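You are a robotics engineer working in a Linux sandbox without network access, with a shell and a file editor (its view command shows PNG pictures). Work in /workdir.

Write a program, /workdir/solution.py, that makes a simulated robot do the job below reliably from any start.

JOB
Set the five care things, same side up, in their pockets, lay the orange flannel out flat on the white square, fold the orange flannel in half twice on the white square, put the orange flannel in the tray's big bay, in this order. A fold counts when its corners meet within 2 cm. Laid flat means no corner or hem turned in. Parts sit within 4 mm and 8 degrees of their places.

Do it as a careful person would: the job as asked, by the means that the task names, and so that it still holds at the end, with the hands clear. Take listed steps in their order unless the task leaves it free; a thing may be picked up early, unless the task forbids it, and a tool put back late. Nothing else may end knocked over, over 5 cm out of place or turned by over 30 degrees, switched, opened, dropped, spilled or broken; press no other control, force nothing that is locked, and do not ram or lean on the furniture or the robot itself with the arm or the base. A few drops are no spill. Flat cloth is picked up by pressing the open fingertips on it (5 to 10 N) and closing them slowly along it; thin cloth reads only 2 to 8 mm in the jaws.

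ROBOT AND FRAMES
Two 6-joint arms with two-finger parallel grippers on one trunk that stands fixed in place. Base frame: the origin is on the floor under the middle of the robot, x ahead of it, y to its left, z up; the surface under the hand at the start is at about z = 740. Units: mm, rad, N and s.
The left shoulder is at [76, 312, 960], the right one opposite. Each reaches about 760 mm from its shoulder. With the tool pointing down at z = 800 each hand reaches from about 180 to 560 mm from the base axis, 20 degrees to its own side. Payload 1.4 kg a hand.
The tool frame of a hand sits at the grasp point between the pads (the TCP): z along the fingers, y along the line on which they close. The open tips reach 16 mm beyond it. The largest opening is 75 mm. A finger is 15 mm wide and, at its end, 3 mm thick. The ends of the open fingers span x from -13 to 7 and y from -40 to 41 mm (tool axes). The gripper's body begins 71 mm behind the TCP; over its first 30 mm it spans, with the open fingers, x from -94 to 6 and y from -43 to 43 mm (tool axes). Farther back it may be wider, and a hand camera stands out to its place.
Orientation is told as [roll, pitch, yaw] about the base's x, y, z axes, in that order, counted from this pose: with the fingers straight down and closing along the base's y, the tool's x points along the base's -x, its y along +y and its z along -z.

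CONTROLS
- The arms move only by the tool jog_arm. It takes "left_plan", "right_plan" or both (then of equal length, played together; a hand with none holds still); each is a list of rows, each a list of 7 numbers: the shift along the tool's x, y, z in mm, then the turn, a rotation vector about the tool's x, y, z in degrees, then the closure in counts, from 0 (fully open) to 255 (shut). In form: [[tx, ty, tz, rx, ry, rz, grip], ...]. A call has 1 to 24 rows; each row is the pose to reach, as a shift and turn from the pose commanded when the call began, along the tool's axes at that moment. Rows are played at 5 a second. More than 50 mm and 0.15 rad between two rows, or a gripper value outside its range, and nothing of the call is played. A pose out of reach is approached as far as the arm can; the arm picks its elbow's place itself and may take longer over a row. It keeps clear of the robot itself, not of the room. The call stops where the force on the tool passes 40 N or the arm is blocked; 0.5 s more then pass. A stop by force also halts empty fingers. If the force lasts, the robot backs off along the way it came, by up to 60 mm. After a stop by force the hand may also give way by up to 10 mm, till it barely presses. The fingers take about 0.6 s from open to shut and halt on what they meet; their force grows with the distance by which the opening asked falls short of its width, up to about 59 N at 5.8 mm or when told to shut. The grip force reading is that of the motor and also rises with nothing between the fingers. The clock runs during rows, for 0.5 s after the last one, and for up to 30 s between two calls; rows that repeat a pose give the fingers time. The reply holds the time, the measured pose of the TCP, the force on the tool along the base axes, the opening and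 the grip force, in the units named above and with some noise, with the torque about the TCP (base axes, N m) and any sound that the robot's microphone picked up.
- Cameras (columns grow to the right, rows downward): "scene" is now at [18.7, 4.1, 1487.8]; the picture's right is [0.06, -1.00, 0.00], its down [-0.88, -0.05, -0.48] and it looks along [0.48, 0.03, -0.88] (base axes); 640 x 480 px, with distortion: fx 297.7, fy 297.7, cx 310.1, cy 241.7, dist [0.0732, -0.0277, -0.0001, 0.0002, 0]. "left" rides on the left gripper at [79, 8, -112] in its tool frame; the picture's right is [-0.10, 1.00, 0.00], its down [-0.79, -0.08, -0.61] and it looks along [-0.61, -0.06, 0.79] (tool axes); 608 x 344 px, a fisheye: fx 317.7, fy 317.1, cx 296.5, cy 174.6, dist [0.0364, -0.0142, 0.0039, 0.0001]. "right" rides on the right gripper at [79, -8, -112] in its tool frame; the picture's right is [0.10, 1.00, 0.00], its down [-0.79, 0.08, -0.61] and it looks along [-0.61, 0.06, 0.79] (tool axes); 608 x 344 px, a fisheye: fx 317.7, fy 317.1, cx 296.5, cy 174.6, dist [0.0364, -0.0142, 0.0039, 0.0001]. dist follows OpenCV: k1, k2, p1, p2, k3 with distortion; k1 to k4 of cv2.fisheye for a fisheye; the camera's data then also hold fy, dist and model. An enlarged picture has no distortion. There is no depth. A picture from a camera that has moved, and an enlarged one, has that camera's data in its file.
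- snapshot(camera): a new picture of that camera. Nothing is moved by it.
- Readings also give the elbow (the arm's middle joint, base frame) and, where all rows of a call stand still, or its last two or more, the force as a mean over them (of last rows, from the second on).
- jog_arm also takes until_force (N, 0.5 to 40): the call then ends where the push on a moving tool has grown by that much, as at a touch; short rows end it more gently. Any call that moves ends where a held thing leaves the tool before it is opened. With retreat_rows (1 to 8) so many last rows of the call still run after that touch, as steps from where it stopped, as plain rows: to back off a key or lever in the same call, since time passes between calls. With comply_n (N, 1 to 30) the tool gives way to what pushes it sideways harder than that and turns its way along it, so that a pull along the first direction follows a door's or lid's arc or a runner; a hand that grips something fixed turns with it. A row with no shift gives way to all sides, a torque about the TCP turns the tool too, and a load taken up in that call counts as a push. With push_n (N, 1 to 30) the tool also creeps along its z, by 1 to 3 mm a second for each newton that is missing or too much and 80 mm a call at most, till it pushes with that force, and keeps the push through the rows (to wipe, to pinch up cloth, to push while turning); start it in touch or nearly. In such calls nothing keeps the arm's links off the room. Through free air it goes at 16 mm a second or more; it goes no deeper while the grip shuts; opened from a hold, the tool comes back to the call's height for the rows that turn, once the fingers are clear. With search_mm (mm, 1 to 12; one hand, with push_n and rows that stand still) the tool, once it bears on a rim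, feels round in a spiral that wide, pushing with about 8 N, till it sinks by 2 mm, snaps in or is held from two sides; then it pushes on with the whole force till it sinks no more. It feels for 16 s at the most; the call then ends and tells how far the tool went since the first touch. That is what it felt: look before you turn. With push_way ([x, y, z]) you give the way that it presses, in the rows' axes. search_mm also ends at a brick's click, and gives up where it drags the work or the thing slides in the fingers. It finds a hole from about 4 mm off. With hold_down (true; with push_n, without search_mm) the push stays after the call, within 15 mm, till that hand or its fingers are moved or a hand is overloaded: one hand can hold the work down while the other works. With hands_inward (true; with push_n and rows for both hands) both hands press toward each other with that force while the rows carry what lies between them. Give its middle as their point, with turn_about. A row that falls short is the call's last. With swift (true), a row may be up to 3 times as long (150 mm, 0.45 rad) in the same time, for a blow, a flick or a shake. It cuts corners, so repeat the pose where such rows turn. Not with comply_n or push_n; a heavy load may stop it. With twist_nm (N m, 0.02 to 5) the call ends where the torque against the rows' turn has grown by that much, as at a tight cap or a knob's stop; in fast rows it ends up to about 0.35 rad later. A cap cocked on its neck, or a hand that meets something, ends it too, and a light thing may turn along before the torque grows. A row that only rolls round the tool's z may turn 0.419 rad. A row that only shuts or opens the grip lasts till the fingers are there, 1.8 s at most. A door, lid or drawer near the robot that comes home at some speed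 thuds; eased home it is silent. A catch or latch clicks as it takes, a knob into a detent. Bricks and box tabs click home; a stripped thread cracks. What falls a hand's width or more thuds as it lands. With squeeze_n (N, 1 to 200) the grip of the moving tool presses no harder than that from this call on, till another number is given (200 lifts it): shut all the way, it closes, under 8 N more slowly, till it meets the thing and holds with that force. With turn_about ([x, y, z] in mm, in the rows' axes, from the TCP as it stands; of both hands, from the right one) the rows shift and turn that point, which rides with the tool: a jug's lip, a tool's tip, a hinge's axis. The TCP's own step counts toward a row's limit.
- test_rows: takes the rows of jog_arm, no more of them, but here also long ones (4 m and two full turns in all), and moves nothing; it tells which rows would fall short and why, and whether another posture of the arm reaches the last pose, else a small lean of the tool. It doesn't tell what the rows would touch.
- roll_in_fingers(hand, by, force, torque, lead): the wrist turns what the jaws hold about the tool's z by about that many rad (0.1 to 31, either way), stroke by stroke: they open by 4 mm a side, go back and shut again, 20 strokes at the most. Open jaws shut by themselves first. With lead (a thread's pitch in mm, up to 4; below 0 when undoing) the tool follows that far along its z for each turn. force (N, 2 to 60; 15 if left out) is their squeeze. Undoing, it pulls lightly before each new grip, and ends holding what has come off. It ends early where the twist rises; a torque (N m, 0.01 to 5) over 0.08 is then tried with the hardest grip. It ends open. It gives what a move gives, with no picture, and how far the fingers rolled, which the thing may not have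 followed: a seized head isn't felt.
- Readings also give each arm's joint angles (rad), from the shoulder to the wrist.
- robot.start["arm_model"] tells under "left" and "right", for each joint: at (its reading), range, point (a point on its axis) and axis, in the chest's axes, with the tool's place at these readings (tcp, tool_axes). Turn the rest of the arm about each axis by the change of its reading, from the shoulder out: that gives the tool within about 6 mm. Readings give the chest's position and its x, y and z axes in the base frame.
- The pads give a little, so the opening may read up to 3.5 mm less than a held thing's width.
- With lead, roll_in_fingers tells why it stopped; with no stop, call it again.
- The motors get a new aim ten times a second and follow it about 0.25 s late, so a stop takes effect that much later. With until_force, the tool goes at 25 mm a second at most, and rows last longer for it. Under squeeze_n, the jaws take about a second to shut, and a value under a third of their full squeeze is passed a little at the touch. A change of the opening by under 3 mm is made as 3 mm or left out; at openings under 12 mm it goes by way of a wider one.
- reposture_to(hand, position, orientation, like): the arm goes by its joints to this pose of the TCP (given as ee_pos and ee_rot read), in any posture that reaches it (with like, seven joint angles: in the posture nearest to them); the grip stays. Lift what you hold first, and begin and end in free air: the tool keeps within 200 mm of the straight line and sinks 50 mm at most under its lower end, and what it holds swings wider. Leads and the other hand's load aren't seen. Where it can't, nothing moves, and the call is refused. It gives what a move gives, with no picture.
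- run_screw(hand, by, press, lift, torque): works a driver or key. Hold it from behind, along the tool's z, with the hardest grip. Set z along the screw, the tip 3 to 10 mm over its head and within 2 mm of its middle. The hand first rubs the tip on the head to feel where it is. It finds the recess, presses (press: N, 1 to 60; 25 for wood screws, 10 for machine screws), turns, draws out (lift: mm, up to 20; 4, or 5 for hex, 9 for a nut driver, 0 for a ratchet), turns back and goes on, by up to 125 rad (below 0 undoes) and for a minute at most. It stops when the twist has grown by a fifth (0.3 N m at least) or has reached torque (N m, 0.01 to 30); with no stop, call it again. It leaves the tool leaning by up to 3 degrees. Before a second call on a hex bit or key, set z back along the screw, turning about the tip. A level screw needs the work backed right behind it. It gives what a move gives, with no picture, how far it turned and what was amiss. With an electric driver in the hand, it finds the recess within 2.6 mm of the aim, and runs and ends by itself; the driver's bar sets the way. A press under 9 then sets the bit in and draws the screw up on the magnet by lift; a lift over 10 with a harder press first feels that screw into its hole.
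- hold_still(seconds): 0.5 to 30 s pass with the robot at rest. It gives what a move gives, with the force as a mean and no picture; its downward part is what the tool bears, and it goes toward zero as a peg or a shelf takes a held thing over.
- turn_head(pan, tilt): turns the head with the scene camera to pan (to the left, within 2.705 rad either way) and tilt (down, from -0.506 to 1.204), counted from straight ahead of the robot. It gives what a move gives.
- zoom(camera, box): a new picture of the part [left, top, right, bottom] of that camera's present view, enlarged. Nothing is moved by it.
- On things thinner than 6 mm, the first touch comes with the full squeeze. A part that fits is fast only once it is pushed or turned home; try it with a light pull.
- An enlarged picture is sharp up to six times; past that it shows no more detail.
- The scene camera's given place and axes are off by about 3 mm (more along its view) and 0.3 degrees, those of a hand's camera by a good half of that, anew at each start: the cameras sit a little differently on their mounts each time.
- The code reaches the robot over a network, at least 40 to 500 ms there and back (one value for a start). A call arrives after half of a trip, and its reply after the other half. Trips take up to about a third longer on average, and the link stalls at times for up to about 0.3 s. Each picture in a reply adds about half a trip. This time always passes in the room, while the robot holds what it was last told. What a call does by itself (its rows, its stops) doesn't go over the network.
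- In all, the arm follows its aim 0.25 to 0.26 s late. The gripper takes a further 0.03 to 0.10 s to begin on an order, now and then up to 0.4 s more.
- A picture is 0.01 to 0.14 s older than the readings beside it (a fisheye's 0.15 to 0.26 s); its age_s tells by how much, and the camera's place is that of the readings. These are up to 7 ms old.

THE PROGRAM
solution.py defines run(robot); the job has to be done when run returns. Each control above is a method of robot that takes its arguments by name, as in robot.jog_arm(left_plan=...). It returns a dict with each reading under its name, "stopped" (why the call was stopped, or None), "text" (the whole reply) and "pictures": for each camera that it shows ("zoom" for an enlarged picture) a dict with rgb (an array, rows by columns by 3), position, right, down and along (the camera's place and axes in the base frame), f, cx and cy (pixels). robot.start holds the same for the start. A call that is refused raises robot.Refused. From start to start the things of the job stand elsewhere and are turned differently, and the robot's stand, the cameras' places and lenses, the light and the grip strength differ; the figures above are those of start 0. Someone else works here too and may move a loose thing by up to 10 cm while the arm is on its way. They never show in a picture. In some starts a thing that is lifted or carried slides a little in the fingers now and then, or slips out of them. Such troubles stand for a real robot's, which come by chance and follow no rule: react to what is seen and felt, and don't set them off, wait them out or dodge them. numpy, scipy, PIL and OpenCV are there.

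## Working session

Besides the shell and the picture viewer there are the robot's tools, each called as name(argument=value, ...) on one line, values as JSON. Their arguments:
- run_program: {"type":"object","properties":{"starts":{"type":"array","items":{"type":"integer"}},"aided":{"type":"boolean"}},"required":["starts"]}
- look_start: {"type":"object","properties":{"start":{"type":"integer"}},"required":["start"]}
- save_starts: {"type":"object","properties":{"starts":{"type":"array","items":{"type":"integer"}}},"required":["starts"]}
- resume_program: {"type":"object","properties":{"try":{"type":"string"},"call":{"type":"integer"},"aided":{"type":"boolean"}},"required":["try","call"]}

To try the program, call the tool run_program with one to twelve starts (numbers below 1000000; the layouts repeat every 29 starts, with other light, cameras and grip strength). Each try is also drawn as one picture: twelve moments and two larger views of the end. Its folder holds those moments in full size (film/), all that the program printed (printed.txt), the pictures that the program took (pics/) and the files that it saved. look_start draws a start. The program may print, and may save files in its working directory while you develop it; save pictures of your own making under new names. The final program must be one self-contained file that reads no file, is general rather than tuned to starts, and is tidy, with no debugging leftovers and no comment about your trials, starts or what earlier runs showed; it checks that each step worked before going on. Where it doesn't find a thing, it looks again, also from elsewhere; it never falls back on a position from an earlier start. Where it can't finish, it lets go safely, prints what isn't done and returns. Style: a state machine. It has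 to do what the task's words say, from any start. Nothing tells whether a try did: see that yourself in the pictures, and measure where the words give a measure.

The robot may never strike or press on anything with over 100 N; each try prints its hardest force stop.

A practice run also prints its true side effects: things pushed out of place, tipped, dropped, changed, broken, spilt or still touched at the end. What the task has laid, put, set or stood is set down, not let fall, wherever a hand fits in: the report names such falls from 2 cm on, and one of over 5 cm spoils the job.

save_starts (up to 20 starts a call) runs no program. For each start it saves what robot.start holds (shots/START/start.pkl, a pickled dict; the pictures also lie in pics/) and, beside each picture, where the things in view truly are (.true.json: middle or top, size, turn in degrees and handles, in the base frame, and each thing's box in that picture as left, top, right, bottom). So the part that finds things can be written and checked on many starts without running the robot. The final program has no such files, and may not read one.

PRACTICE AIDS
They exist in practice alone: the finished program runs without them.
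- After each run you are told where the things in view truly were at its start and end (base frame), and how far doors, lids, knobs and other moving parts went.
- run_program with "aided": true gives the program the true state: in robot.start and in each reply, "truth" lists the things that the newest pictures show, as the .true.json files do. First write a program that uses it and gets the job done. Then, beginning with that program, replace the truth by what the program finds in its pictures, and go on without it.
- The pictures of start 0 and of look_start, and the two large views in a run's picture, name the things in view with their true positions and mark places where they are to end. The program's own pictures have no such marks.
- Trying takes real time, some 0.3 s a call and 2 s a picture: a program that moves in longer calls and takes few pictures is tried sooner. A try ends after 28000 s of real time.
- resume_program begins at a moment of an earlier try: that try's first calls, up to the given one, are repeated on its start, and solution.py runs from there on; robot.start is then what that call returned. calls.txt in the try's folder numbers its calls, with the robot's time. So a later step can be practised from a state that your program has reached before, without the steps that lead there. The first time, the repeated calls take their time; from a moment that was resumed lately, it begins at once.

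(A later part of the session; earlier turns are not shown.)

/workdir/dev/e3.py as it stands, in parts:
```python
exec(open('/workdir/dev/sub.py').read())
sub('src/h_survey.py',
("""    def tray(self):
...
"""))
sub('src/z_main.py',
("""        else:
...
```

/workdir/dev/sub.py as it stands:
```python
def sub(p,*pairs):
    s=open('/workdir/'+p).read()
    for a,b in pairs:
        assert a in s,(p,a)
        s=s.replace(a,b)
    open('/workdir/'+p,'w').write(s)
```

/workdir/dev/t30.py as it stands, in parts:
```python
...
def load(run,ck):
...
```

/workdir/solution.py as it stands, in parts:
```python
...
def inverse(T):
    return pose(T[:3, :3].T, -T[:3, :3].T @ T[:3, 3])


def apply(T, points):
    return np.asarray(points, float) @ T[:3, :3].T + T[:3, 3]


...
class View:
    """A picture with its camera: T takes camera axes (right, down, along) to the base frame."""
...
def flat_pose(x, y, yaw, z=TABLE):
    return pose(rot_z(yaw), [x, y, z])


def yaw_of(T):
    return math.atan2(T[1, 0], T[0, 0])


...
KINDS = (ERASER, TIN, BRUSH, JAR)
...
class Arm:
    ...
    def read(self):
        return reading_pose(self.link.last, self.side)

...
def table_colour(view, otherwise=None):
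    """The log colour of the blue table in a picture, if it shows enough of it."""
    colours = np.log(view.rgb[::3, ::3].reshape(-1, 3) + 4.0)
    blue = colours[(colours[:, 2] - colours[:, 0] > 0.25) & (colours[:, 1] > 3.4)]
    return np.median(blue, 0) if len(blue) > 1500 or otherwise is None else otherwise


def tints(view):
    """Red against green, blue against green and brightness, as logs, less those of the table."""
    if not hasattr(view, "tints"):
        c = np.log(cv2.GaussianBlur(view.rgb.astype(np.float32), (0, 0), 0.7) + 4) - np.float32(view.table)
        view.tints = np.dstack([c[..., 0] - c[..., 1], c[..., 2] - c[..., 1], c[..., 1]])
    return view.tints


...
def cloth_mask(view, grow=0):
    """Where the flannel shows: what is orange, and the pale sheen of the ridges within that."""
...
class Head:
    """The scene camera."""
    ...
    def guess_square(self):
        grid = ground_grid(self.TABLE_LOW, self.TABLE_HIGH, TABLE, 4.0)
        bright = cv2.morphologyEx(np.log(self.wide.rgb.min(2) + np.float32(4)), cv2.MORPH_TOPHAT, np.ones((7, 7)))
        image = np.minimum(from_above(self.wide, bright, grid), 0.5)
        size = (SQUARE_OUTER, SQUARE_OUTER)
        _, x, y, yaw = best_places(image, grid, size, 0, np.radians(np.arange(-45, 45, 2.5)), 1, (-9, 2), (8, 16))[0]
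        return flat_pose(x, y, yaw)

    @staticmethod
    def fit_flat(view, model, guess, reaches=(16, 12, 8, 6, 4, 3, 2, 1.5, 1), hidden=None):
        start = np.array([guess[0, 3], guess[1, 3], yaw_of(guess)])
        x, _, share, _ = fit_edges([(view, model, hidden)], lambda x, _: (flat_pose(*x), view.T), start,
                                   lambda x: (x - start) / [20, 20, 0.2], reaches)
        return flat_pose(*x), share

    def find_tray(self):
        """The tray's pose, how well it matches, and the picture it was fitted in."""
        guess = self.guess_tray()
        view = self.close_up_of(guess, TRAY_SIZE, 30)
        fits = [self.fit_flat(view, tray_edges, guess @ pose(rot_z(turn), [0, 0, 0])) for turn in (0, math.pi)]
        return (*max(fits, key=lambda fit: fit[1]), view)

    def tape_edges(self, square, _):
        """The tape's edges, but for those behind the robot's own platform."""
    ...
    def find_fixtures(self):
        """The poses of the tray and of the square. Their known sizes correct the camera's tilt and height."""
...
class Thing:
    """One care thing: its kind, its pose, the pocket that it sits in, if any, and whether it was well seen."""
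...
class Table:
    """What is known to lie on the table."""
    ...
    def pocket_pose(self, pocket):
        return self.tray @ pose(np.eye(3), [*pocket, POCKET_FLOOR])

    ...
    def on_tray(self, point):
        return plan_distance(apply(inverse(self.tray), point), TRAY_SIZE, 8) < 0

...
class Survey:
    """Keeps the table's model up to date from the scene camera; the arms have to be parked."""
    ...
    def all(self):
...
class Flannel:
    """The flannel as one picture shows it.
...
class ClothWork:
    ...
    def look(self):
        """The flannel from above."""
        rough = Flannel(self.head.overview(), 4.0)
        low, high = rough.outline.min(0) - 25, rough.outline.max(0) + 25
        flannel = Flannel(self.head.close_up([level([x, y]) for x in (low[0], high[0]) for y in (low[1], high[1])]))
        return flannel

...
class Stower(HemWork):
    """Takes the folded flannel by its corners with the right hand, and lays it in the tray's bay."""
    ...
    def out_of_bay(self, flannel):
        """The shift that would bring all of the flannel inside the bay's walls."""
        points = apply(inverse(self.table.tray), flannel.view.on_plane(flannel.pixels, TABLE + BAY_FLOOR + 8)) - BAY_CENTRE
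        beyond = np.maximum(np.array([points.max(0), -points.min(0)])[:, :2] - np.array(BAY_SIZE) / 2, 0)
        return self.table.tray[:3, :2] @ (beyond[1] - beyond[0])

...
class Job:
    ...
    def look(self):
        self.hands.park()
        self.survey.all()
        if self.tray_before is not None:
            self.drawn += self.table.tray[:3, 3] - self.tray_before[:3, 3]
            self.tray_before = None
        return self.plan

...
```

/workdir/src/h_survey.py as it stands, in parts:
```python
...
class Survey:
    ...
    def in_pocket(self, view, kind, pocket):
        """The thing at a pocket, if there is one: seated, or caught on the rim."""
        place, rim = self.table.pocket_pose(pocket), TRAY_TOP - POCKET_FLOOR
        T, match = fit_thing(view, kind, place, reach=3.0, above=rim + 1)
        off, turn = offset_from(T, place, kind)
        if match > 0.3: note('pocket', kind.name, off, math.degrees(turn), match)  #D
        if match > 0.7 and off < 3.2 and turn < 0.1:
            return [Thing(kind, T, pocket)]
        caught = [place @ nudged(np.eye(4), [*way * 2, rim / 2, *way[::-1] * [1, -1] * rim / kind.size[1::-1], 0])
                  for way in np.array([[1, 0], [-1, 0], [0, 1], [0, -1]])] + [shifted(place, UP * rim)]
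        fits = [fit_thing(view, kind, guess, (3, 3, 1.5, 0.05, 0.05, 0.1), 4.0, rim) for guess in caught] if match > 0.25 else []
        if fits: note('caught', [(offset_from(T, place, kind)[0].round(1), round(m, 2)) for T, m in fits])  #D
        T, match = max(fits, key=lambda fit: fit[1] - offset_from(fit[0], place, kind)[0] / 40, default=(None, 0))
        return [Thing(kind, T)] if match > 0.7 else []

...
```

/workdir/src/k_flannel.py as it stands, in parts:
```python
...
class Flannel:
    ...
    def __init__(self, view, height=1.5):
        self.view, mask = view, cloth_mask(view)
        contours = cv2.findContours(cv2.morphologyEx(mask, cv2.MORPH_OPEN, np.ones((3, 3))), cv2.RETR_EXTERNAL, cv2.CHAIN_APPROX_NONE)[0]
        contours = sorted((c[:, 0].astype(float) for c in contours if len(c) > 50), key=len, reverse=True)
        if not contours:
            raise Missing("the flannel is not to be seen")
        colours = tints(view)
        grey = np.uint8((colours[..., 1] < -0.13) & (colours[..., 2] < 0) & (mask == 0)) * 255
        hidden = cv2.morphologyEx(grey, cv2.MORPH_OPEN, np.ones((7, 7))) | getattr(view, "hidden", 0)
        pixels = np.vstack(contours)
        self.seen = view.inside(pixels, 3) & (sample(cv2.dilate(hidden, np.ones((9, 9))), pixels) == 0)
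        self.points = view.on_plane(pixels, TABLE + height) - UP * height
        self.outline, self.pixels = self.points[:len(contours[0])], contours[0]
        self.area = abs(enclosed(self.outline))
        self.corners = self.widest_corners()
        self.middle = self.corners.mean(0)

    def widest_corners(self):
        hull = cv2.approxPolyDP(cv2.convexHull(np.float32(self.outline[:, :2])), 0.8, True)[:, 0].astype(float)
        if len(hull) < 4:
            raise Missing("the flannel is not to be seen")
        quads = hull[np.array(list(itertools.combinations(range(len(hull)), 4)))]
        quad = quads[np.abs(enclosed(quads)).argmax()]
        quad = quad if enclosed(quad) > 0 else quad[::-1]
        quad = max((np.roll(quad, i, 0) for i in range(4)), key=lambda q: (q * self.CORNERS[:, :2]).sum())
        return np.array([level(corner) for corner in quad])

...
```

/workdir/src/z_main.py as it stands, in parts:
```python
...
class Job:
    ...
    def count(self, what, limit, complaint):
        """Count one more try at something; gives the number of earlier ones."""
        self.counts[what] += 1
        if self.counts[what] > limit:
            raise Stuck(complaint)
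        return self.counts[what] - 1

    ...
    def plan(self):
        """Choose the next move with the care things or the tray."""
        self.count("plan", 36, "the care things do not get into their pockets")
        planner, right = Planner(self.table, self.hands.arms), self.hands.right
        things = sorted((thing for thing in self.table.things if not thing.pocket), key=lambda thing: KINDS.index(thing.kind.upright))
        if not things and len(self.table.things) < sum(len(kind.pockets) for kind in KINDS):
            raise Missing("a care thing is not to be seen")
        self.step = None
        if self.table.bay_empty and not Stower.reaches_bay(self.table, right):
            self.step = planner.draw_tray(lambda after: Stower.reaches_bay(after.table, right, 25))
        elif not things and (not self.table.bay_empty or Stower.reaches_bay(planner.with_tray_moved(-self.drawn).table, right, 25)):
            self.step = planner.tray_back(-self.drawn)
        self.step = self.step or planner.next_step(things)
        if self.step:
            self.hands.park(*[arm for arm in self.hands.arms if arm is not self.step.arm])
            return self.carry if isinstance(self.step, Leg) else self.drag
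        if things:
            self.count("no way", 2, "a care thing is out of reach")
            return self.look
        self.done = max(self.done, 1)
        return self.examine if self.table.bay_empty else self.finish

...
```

View /workdir/v/j.png

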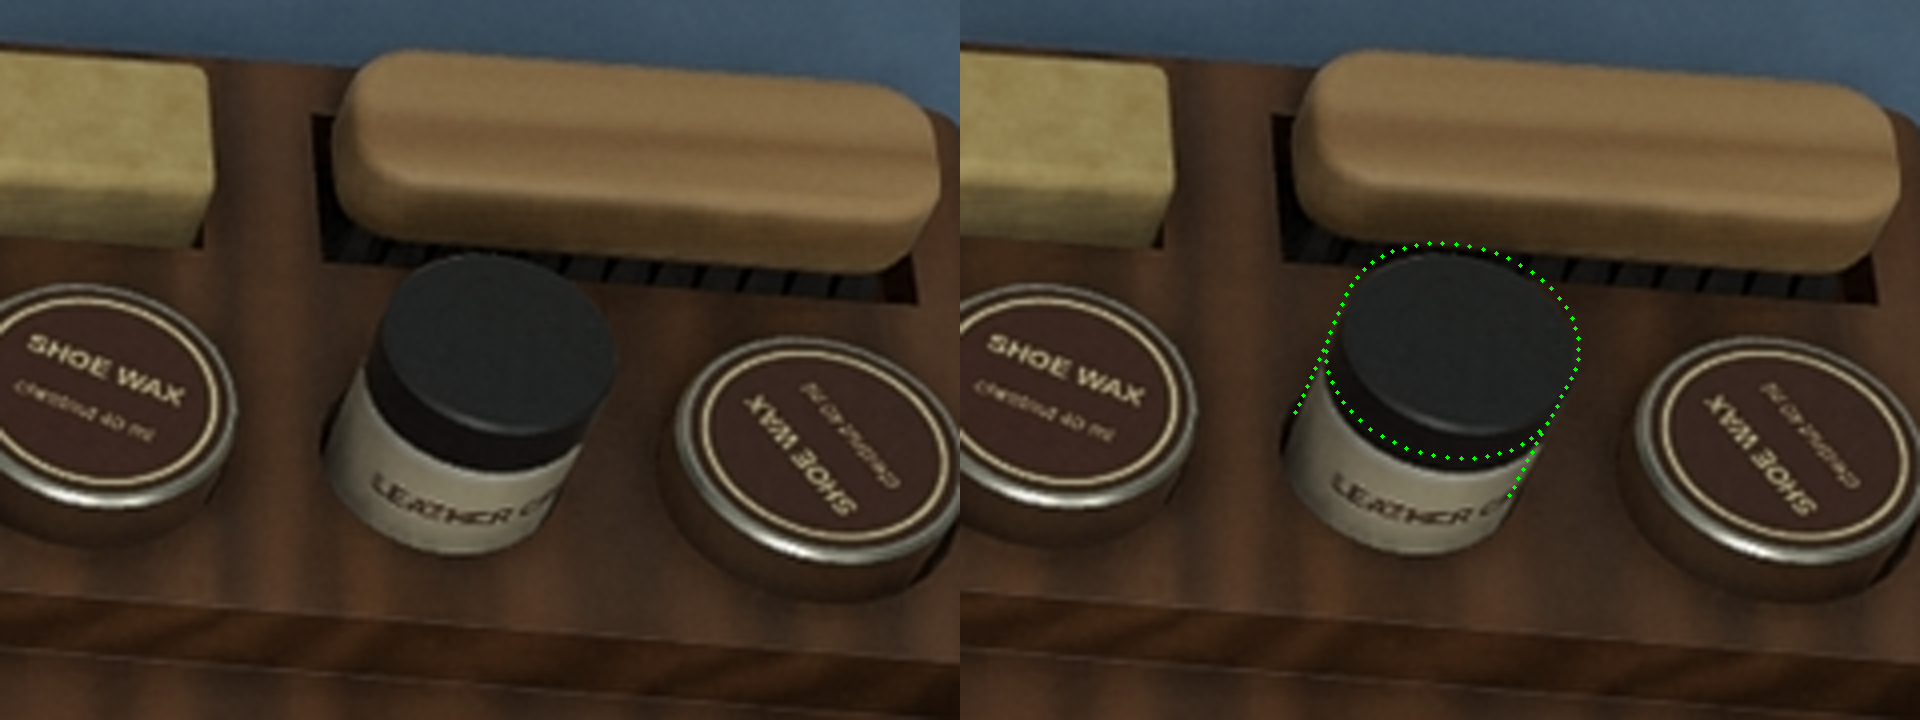

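```bash
cd /workdir && cat > dev/e4.py <<'EOF'
exec(open('/workdir/dev/sub.py').read())
sub('src/h_survey.py',
("""        if match > 0.7 and off < 3.2 and turn < 0.1:
""","""        seated_before = any(thing.pocket == pocket for thing in self.table.things)
        least, play = (0.48, 5.5) if seated_before else (0.62, 3.8)
        if match > least and off < play and turn < 0.11:
"""),
("least, play = ","least, leeway = "),("off < play","off < leeway"))
sub('src/z_main.py',('self.count("plan", 36,','self.count("plan", 44,'))
EOF
python3 dev/e4.py; python3 dev/final.py; timeout 100 python3 dev/t50.py; grep -n "def move_tray" -A8 solution.py; cp solution.py dev/sol_final2.py
```

```text
2914 lines; longest 153
68 (481.8, -258.8, 0.92) [ 498.6 -258.6] 0.88 0.4 [[], [], [], [], []]
330 (619.3, -256, 0.93) [ 598.6 -256.3] 0.79 0.3 [[True], [True], [True], [True], [True]]
368 (558.6, -255.8, 1.2) [ 577.7 -255.4] 0.78 0.3 [[True], [True], [True], [True], [True]]
349 (598.6, -256.3, 0.92) [ 598.5 -256.3] 0.79 0.2 [[True], [True], [True], [True], [True]]
0.6794871794871795 (np.float64(3.34054238922133), 0.0)
584 (619.7, -252.3, 1.4) [ 605.6 -252.6] 0.78 0.3 [[True], [True], [True], [True], [True]]
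790 (571.8, -252.5, 1.9) [ 591.1 -251.9] 0.8 0.3 [[True], [True], [True], [True], [True]]
1049:    def move_tray(self, tray):
1050-        for thing in self.things:
1051-            thing.T = tray @ inverse(self.tray) @ thing.T if thing.pocket else thing.T
1052-        self.tray = tray
1053-
1054-    def on_tray(self, point):
1055-        return plan_distance(apply(inverse(self.tray), point), TRAY_SIZE, 8) < 0
1056-
1057-    def solids(self, points, skip):
```

run_program(starts=[152], aided=false)

```text
start 152: the program ran to its end; ended at 1120 s after 521 calls; force stops 0; side effects: none; picture: runs/169_start152/film.png
truly, at the start (base frame, mm): wooden care tray middle [425.0, -212.0, 751.0], turned 88.0 degrees; small wax tin middle [415.0, 315.0, 753.0], turned 136.0 degrees; crepe eraser middle [466.0, -430.0, 754.0], turned 151.0 degrees; small wax tin middle [615.0, -171.0, 753.0], turned -17.0 degrees; cream jar middle [647.0, 378.0, 764.0], turned -6.0 degrees; welt brush middle [440.0, 446.0, 758.0], turned 92.0 degrees; orange flannel middle [541.0, 135.0, 749.0], its own corners [[448.0, 49.0, 741.0], [583.0, -20.0, 743.0], [638.0, 222.0, 741.0], [496.0, 286.0, 741.0]], 57% lying open; white square top [397.0, 130.0, 740.0], turned -90.0 degrees; tray's big bay top [423.0, -278.0, 745.0], turned 88.0 degrees
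truly, at the end (base frame, mm): wooden care tray middle [425.0, -210.0, 751.0], turned 87.0 degrees; small wax tin middle [497.0, -149.0, 762.0], turned 59.0 degrees; crepe eraser middle [365.0, -75.0, 763.0], turned -93.0 degrees; small wax tin middle [361.0, -142.0, 762.0], turned -4.0 degrees; cream jar middle [430.0, -146.0, 773.0], turned -62.0 degrees; welt brush middle [473.0, -82.0, 767.0], turned 88.0 degrees; orange flannel middle [420.0, -281.0, 750.0], its own corners [[363.0, -331.0, 749.0], [353.0, -324.0, 746.0], [348.0, -336.0, 746.0], [348.0, -333.0, 750.0]], 28% lying open; white square top [397.0, 130.0, 740.0], turned -90.0 degrees; tray's big bay top [421.0, -276.0, 745.0], turned 87.0 degrees
Trouble: the flannel's hems were not caught.
Trouble: the flannel's hems did not rise.
Trouble: the flannel's hems did not rise.
Trouble: the flannel's hems were not caught.
Not done: put the flannel in the bay; put the tray back (the flannel sticks out of the bay).
```

```bash
cd /workdir && cat runs/169_*/printed.txt; ls runs/169_*/pics/*zoom.png | wc -l; cat dev/z.py
```

```text
Trouble: the flannel's hems were not caught.
Trouble: the flannel's hems did not rise.
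Trouble: the flannel's hems did not rise.
Trouble: the flannel's hems were not caught.
Not done: put the flannel in the bay; put the tray back (the flannel sticks out of the bay).
38
import cv2,numpy as np,glob,sys,os
fs=sorted(glob.glob(f'/workdir/runs/{sys.argv[1]}_*/pics/*zoom.png'),key=lambda f:int(os.path.basename(f).split('_')[0]))[int(sys.argv[2]):][:12]
ims=[]
for f in fs:
    im=cv2.resize(cv2.imread(f),(480,360)); cv2.putText(im,os.path.basename(f)[:3],(4,16),0,.6,(0,255,255),2); ims.append(im)
while len(ims)%4: ims.append(ims[0]*0)
cv2.imwrite('/workdir/v/b.png',np.vstack([np.hstack(ims[i:i+4]) for i in range(0,len(ims),4)]))
```

```bash
cd /workdir && python3 dev/z.py 169 26; grep -n "^BAY\|^TRAY" solution.py; tail -60 runs/169_*/calls.txt | cut -c1-110; ls runs/169_*/pics | tail -30
```

```text
462:TRAY_SIZE, TRAY_TOP, POCKET_FLOOR, BAY_FLOOR = (332.0, 220.0), 22.0, 9.5, 5.0
463:TRAY_TINT = [(0.57, -0.49, -0.4), (0.58, -0.5, -0.7)]
464:TRAY_BALANCE = np.array([40.0, 0.0, 0.0])
465:BAY_CENTRE, BAY_SIZE = np.array([-66.0, 0.0, 0.0]), (184.0, 204.0)
466:TRAY_RIMS = (circle_edges(66, 69, TRAY_TOP, 28.2, BRIGHT) + circle_edges(66, -69, TRAY_TOP, 28.2, BRIGHT)
462 998.7 s jog_arm
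463 999.1 s snapshot
464 1001.5 s jog_arm
465 1004.0 s jog_arm
466 1005.2 s jog_arm
467 1007.7 s jog_arm
468 1010.2 s jog_arm
469 1012.0 s jog_arm
470 1013.6 s jog_arm
471 1015.9 s jog_arm
472 1016.2 s snapshot
473 1019.7 s jog_arm
474 1021.3 s jog_arm
475 1026.8 s jog_arm
476 1027.8 s reposture_to
477 1030.1 s jog_arm
478 1030.4 s snapshot
479 1034.0 s jog_arm
480 1039.6 s jog_arm
481 1043.1 s jog_arm
482 1047.5 s jog_arm
483 1049.2 s jog_arm
484 1051.0 s jog_arm
485 1052.3 s jog_arm
486 1054.1 s jog_arm
487 1057.3 s jog_arm
488 1058.4 s reposture_to
489 1058.7 s snapshot
490 1059.2 s zoom
491 1059.7 s zoom
492 1064.6 s jog_arm
493 1067.0 s jog_arm
494 1069.5 s jog_arm
495 1071.5 s jog_arm
496 1073.5 s jog_arm
497 1077.5 s jog_arm
498 1078.5 s reposture_to
499 1078.8 s snapshot
500 1079.3 s zoom
501 1079.8 s zoom
502 1084.6 s jog_arm
503 1087.0 s jog_arm
504 1089.5 s jog_arm
505 1091.5 s jog_arm
506 1093.5 s jog_arm
507 1097.4 s jog_arm
508 1098.4 s reposture_to
509 1098.8 s snapshot
510 1099.2 s zoom
511 1099.7 s zoom
512 1104.6 s jog_arm
513 1107.0 s jog_arm
514 1109.4 s jog_arm
515 1111.5 s jog_arm
516 1113.6 s jog_arm
517 1117.5 s jog_arm
518 1118.5 s reposture_to
519 1118.9 s snapshot
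520 1119.4 s zoom
521 1119.8 s zoom
510_right.json
510_right.png
519_right.json
519_right.png
526_right.json
526_right.png
537_scene.json
537_scene.png
538_zoom.json
538_zoom.png
539_zoom.json
539_zoom.png
547_scene.json
547_scene.png
548_zoom.json
548_zoom.png
549_zoom.json
549_zoom.png
557_scene.json
557_scene.png
558_zoom.json
558_zoom.png
559_zoom.json
559_zoom.png
567_scene.json
567_scene.png
568_zoom.json
568_zoom.png
569_zoom.json
569_zoom.png
```

View /workdir/v/b.png

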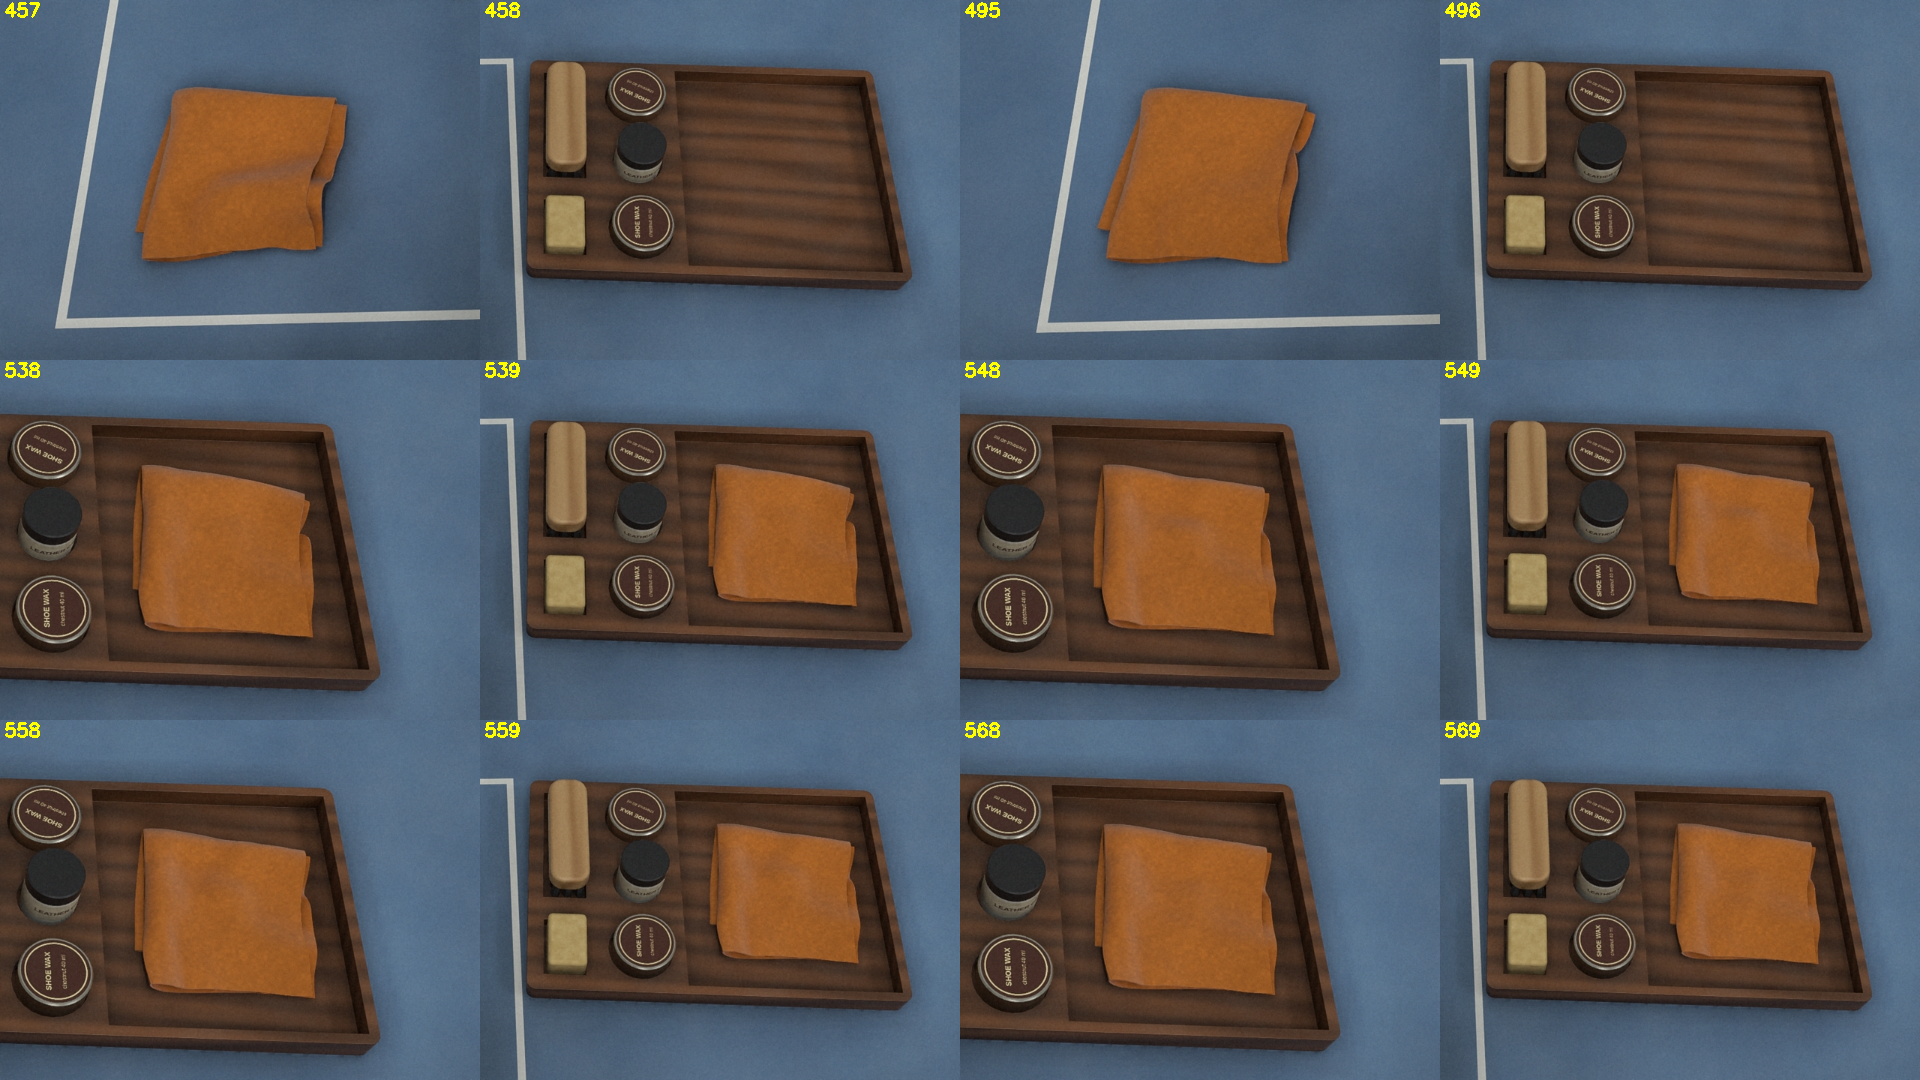

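```bash
cd /workdir && sed -n '/^def cloth_mask/,/^def /p;/^def tints/,/^def /p' solution.py; cat > dev/t51.py <<'EOF'
import runpy,json,numpy as np,cv2,glob,sys
globals().update(runpy.run_path('/workdir/solution.py'))
def V(f):
    d=json.load(open(f[:-4]+'.json')); d=d.get('camera',d) if isinstance(d.get('camera'),dict) else d
    return View({**d,'rgb':cv2.imread(f)[...,::-1].copy()})
ims=[]
for run,s,z,tray in (('169',537,538,(425,-212,88)),('169',567,568,(425,-210,87)),('167',None,None,(458,-108,173))):
    P=glob.glob(f'/workdir/runs/{run}_*/pics')[0]
    num=lambda f:int(f.split('/')[-1].split('_')[0])
    if s is None: s=max(map(num,glob.glob(P+'/*scene.png'))); z=s+1
    w=V(f'{P}/{s}_scene.png'); w.table=table_colour(w); v=V(f'{P}/{z}_zoom.png'); v.table=w.table
    f=Flannel(v); st=Stower.__new__(Stower); st.table=Table(flat_pose(tray[0],tray[1],np.radians(tray[2])),flat_pose(397,130,0))
    print(run,z,f.corners[:,:2].round().tolist(),round(f.area**.5),st.out_of_bay(f).round(1))
    c=tints(v); m=cloth_mask(v)>0; print(' pct in mask', np.percentile(c[m],[2,10,50,90],axis=0).round(2).tolist())
    im=v.rgb[...,::-1].copy(); im[m]=im[m]//2+[0,100,0]
    for p in f.pixels.astype(int): im[p[1],p[0]]=255
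    ims.append(cv2.resize(im,(640,480)))
cv2.imwrite('/workdir/v/j.png',np.hstack(ims))
EOF
python3 dev/t51.py
```

```text
def tints(view):
    """Red against green, blue against green and brightness, as logs, less those of the table."""
    if not hasattr(view, "tints"):
        c = np.log(cv2.GaussianBlur(view.rgb.astype(np.float32), (0, 0), 0.7) + 4) - np.float32(view.table)
        view.tints = np.dstack([c[..., 0] - c[..., 1], c[..., 2] - c[..., 1], c[..., 1]])
    return view.tints


def likeness(colours, tint, spread=(0.08, 0.09, 0.3)):
def cloth_mask(view, grow=0):
    """Where the flannel shows: what is orange, and the pale sheen of the ridges within that."""
    colours = tints(view)
    warmth = colours[..., 0] - colours[..., 1]
    mask = np.uint8((colours[..., 0] > 0.6) & (colours[..., 1] < -0.68) & (warmth > 1.32)) * 255
    mask |= cv2.morphologyEx(mask, cv2.MORPH_CLOSE, np.ones((21, 21))) * (warmth > 0.8)
    return cv2.dilate(mask, np.ones((2 * grow + 1,) * 2))


def ground_grid(low, high, z, step):
169 538 [[324.0, -370.0], [532.0, -382.0], [542.0, -195.0], [535.0, -194.0]] 54 [-6.1  2.8  0. ]
 pct in mask [[0.67, -1.07, -1.56], [0.7, -1.04, -1.08], [0.75, -0.95, -0.06], [0.77, -0.68, 0.0]]
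169 568 [[324.0, -370.0], [532.0, -382.0], [542.0, -195.0], [367.0, -217.0]] 144 [-6.1  3.1  0. ]
 pct in mask [[0.66, -1.07, -1.57], [0.69, -1.04, -1.08], [0.74, -0.94, -0.06], [0.77, -0.67, 0.0]]
167 496 [[457.0, -171.0], [578.0, -191.0], [595.0, -66.0], [481.0, -46.0]] 129 [0. 0. 0.]
 pct in mask [[0.67, -1.05, -1.42], [0.7, -1.03, -1.13], [0.74, -0.94, -0.14], [0.76, -0.7, -0.1]]
```

View /workdir/v/j.png

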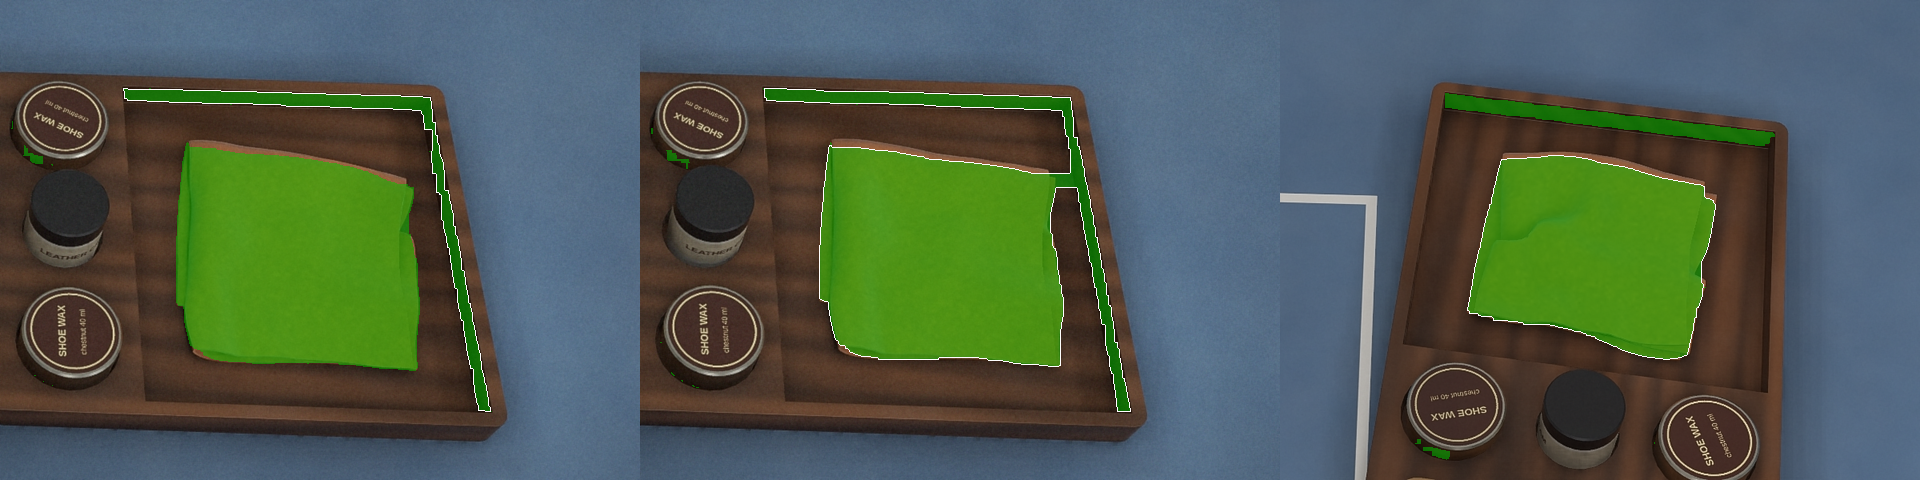

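```bash
cd /workdir && cat > dev/e5.py <<'EOF'
exec(open('/workdir/dev/sub.py').read())
sub('src/k_flannel.py',
("""        self.view, mask = view, cloth_mask(view)
""","""        self.view, colours = view, tints(view)
        mask = self.without_wood(cloth_mask(view), colours)
"""),
("""        contours = sorted((c[:, 0].astype(float) for c in contours if len(c) > 50), key=len, reverse=True)
""","""        contours = [c[:, 0].astype(float) for c in sorted(contours, key=cv2.contourArea, reverse=True) if len(c) > 50]
"""),
("""        colours = tints(view)
        grey""","""        grey"""),
("""    def widest_corners(self):""","""    @staticmethod
    def without_wood(mask, colours):
        \"\"\"The mask without the tray's shaded walls, which have the flannel's hue but are much darker.\"\"\"
        bright = np.uint8((mask > 0) & (colours[..., 2] > -0.6) & (colours[..., 1] < -0.68)) * 255
        bright = cv2.morphologyEx(bright, cv2.MORPH_OPEN, np.ones((3, 3)))
        return mask & (cv2.dilate(bright, np.ones((9, 9))) | cv2.morphologyEx(bright, cv2.MORPH_CLOSE, np.ones((31, 31))))

    def widest_corners(self):"""))
EOF
python3 dev/e5.py; python3 dev/final.py; python3 dev/t51.py | grep -v pct; cat > dev/t52.py <<'EOF'
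import runpy,json,numpy as np,cv2,glob,sys,time
N=runpy.run_path('/workdir/solution.py'); O=runpy.run_path('/workdir/dev/sol_final2.py')
def V(G,f):
    d=json.load(open(f[:-4]+'.json')); d=d.get('camera',d) if isinstance(d.get('camera'),dict) else d
    return G['View']({**d,'rgb':cv2.imread(f)[...,::-1].copy()})
num=lambda f:int(f.split('/')[-1].split('_')[0]); n=bad=0; t0=time.time()
runs=[p for p in sorted(glob.glob('/workdir/runs/*/pics'))[::-1]]
seen={}
for P in runs:
    st=P.split('start')[1].split('/')[0]; seen[st]=seen.get(st,0)+1
    if seen[st]>2 or time.time()-t0>70: continue
    w=None
    for f in sorted(glob.glob(P+'/*scene.png')+glob.glob(P+'/*zoom.png'),key=num)[-45:]:
        v=V(N,f)
        if 'scene' in f: w=N['table_colour'](v)
        if w is None: continue
        v.table=w
        if (N['cloth_mask'](v)>0).sum()<(800 if 'scene' in f else 25000): continue
        try: a=O['Flannel'](v)
        except Exception as e: continue
        try: b=N['Flannel'](v)
        except Exception as e: print(f[14:],'new missing',round(a.area**.5)); continue
        d=np.abs(a.corners-b.corners).max(); n+=1
        if d>2.5: bad+=1; print(f[14:],round(d),round(a.area**.5),round(b.area**.5))
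print(n,bad,len(seen))
EOF
timeout 120 python3 dev/t52.py | tail -50
```

```text
2921 lines; longest 153
169 538 [[349.0, -334.0], [468.0, -358.0], [498.0, -229.0], [367.0, -212.0]] 133 [0. 0. 0.]
169 568 [[352.0, -338.0], [477.0, -363.0], [498.0, -230.0], [368.0, -216.0]] 133 [0. 0. 0.]
167 496 [[457.0, -171.0], [578.0, -191.0], [595.0, -66.0], [481.0, -46.0]] 129 [0. 0. 0.]
162_start156/pics/492_zoom.png 82 164 141
162_start156/pics/500_scene.png 38 169 152
162_start156/pics/501_zoom.png 78 165 140
162_start156/pics/502_zoom.png 81 166 141
162_start156/pics/510_scene.png 33 169 151
162_start156/pics/511_zoom.png 79 162 139
162_start156/pics/512_zoom.png 79 167 141
159_start116/pics/491_scene.png 23 143 140
152_start3/pics/533_zoom.png 24 113 104
152_start3/pics/540_scene.png 45 173 148
152_start3/pics/541_zoom.png 179 55 132
150_start128/pics/464_zoom.png 6 118 118
150_start128/pics/586_scene.png 32 137 133
150_start128/pics/588_scene.png 32 132 130
149_start128/pics/519_zoom.png 3 118 117
149_start128/pics/543_zoom.png 154 117 73
149_start128/pics/546_zoom.png 100 105 73
149_start128/pics/549_zoom.png 155 93 30
149_start128/pics/552_zoom.png 111 114 88
149_start128/pics/555_zoom.png 103 120 91
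149_start128/pics/580_zoom.png 13 128 126
141_start22/pics/512_zoom.png 4 124 124
141_start22/pics/530_zoom.png 5 124 124
140_start6/pics/370_zoom.png 8 72 72
139_start6/pics/361_zoom.png 33 79 65
139_start6/pics/364_zoom.png 33 76 64
139_start6/pics/367_zoom.png 59 71 44
139_start6/pics/374_zoom.png 109 126 115
139_start6/pics/379_zoom.png 84 42 65
139_start6/pics/383_zoom.png 68 62 44
139_start6/pics/385_zoom.png 4 82 76
139_start6/pics/391_zoom.png 30 104 95
139_start6/pics/395_scene.png 20 151 145
139_start6/pics/396_zoom.png 43 143 132
121_start13/pics/110_scene.png 5 151 151
120_start13/pics/110_scene.png 3 161 161
116_start15/pics/121_zoom.png 95 58 65
116_start15/pics/153_zoom.png 96 58 65
115_start4/pics/118_zoom.png 6 66 62
115_start4/pics/151_zoom.png 88 60 66
114_start15/pics/134_scene.png 500 141 37
114_start15/pics/145_scene.png 424 148 125
113_start4/pics/114_zoom.png 73 53 51
113_start4/pics/118_zoom.png 74 53 52
040_start22/pics/000_scene.png 442 81 104
035_start87/pics/143_zoom.png 47 154 136
025_start0/pics/065_zoom.png 5 134 133
020_start58/pics/116_zoom.png 67 144 133
020_start29/pics/127_zoom.png 56 148 130
682 70 30
```

```bash
cd /workdir && cat > dev/t53.py <<'EOF'
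exec(open('/workdir/dev/t52.py').read().split('num=')[0])
num=lambda f:int(f.split('/')[-1].split('_')[0]); ims=[]
for r,f in (('162','512_zoom'),('152','533_zoom'),('152','541_zoom'),('150','586_scene'),('149','543_zoom'),('149','580_zoom'),('139','374_zoom'),('139','396_zoom'),('114','134_scene'),('040','000_scene'),('035','143_zoom'),('020','116_zoom')):
    f=glob.glob(f'/workdir/runs/{r}_*/pics/{f}.png')[0]; P=f.rsplit('/',1)[0]
    s=max((x for x in glob.glob(P+'/*scene.png') if num(x)<=num(f)),key=num)
    v=V(N,f); v.table=N['table_colour'](V(N,s)); im=v.rgb[...,::-1].copy()
    for G,c,t in ((O,(0,0,255),3),(N,(0,255,0),1)):
        cv2.polylines(im,[G['Flannel'](v).pixels.astype(np.int32)],True,c,t)
    im=cv2.resize(im,(480,360)); cv2.putText(im,r+' '+f[-13:],(4,16),0,.6,(0,255,255),2); ims.append(im)
cv2.imwrite('/workdir/v/b.png',np.vstack([np.hstack(ims[i:i+4]) for i in range(0,12,4)]))
EOF
python3 dev/t53.py
```

```text
(no output)
```

View /workdir/v/b.png

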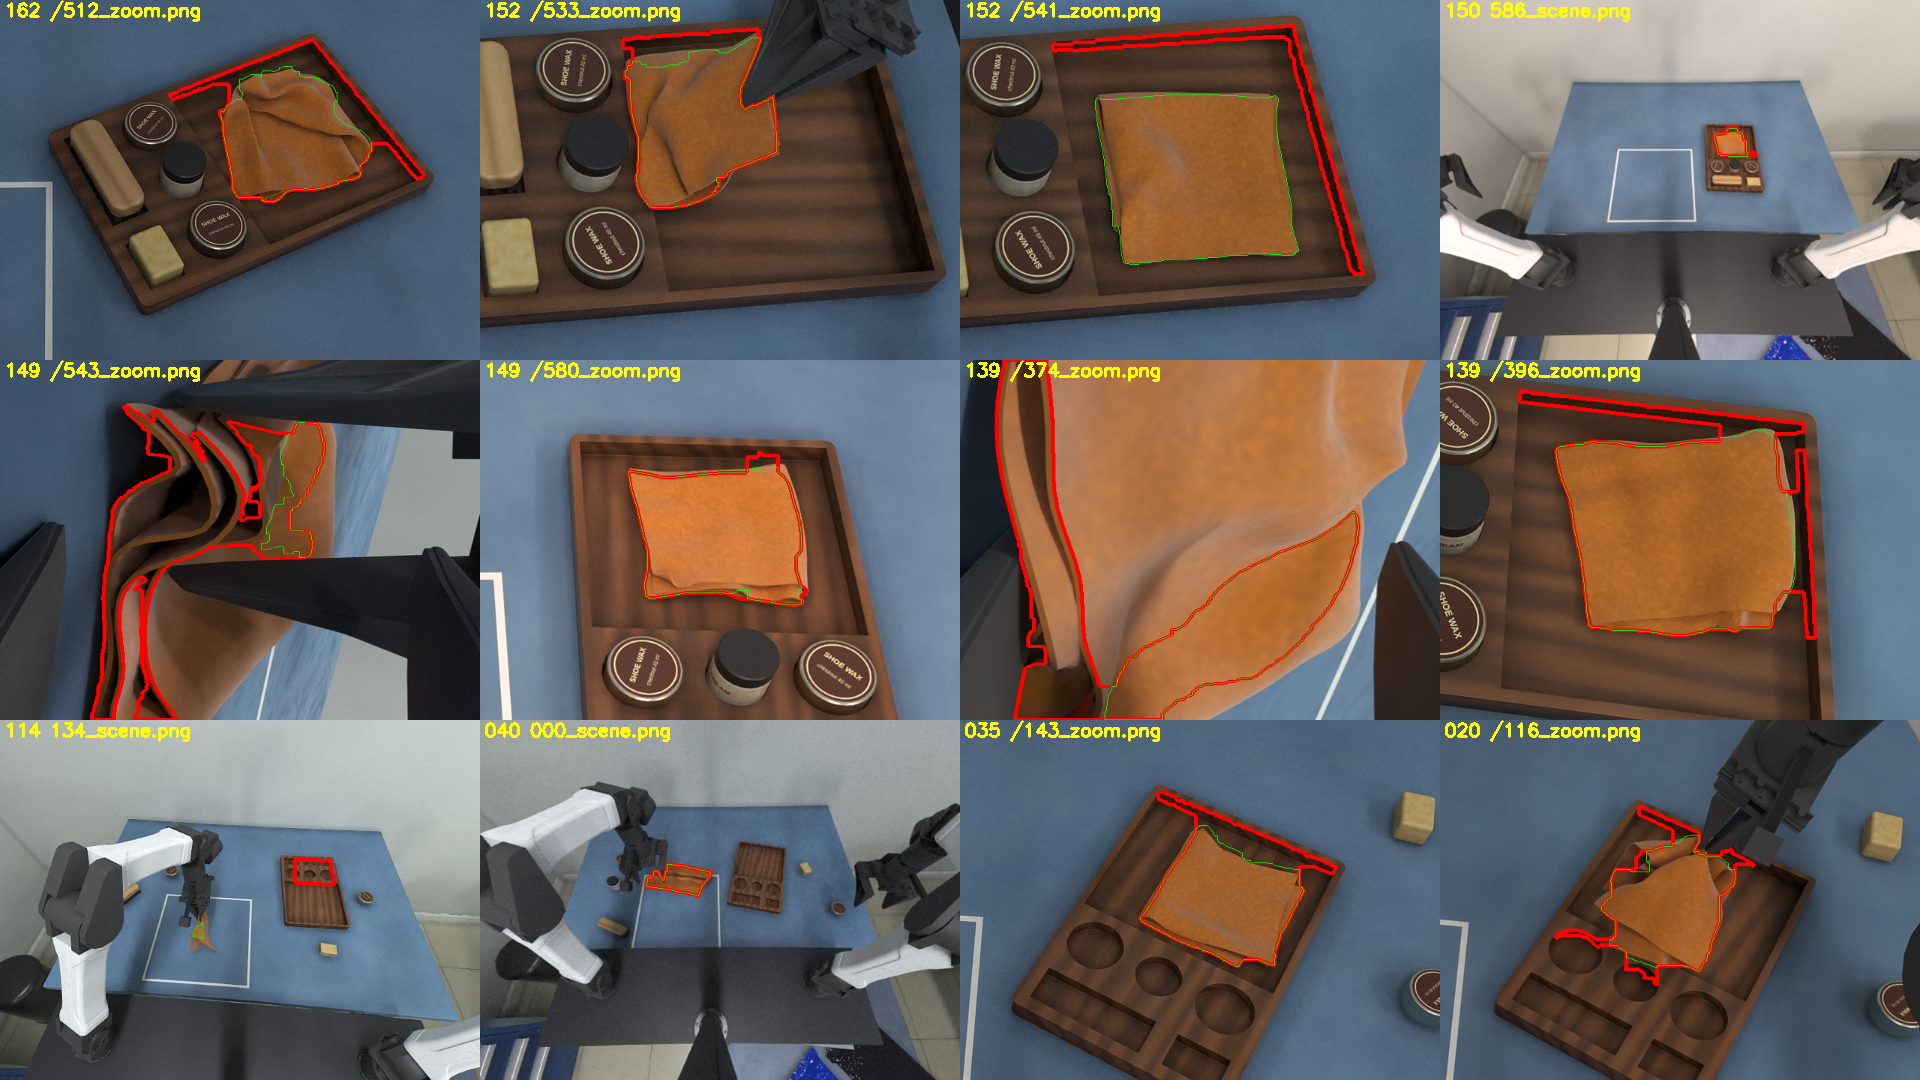

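```bash
cd /workdir && grep -n "Flannel(" solution.py; ls runs/169_start152 | head -20; cat > dev/t54.py <<'EOF'
exec(open('/workdir/dev/t52.py').read().split('num=')[0]); globals().update(N)
P='/workdir/runs/169_start152/pics'; num=lambda f:int(f.split('/')[-1].split('_')[0])
def pic(f):
    d=json.load(open(f[:-4]+'.json')); d=d.get('camera',d) if isinstance(d.get('camera'),dict) else d
    return {**d,'rgb':cv2.imread(f)[...,::-1].copy()}
class L:
    def call(s,name,**k):
        f=s.q.pop(0); return {'pictures':{'scene' if name=='snapshot' else 'zoom':pic(f)}}
l=L(); z=sorted(glob.glob(P+'/*zoom.png'),key=num); s0=max((f for f in glob.glob(P+'/*scene.png') if num(f)<num(z[0])),key=num)
l.q=[s0,z[0],z[1]]; head=Head(l); table=Table(*head.find_fixtures()); sv=Survey(head,table)
for n in (537,547,557,567):
    table.things=[Thing(k,table.pocket_pose(p),p) for k in KINDS for p in k.pockets]
    l.q=[f'{P}/{n}_scene.png',f'{P}/{n+1}_zoom.png',f'{P}/{n+2}_zoom.png',f'{P}/{n}_scene.png',f'{P}/{n+2}_zoom.png']
    st=Stower.__new__(Stower); st.head,st.table=head,table
    f=st.look(); sv.tray(); out=st.out_of_bay(f); sv.all()
    print(n,'on tray',table.on_tray(f.middle),'out',out.round(1),'tray',table.tray[:2,3].round(1),round(math.degrees(yaw_of(table.tray)),2),
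      [(t.kind.name.split()[-1],bool(t.pocket),(apply(inverse(table.tray),t.T[:3,3])[:2]-t.pocket).round(1).tolist()) for t in table.things])
EOF
timeout 100 python3 dev/t54.py; python3 dev/z.py 169 14
```

```text
2183:        rough = Flannel(self.head.overview(), 4.0)
2185:        flannel = Flannel(self.head.close_up([level([x, y]) for x in (low[0], high[0]) for y in (low[1], high[1])]))
2375:        flannel, along = Flannel(arm.picture()), unit(far - near)
calls.txt
film
film.png
pics
printed.txt
solution.py
537 on tray True out [0. 0. 0.] tray [ 426.1 -209. ] 86.93 [('eraser', True, [0.5, 0.2]), ('tin', True, [-0.5, -0.7]), ('tin', True, [-0.8, 0.4]), ('brush', True, [-0.4, -0.5]), ('jar', True, [1.1, 1.9])]
547 on tray True out [0. 0. 0.] tray [ 426. -209.] 86.95 [('eraser', True, [-1.3, -1.8]), ('tin', True, [-1.7, -2.0]), ('tin', True, [-0.8, 0.3]), ('brush', True, [-1.3, -1.5]), ('jar', True, [-0.6, -0.8])]
557 on tray True out [0. 0. 0.] tray [ 425.9 -209. ] 86.95 [('eraser', True, [-1.3, -1.8]), ('tin', True, [-1.7, -2.0]), ('tin', True, [-0.8, 0.3]), ('brush', True, [-2.5, -3.2]), ('jar', True, [-1.6, -1.2])]
567 on tray True out [0. 0. 0.] tray [ 425.9 -209. ] 86.93 [('eraser', True, [-1.3, -1.8]), ('tin', True, [-1.7, -2.0]), ('tin', True, [-0.8, 0.3]), ('brush', True, [-2.5, -3.2]), ('jar', True, [-1.6, -1.3])]
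```

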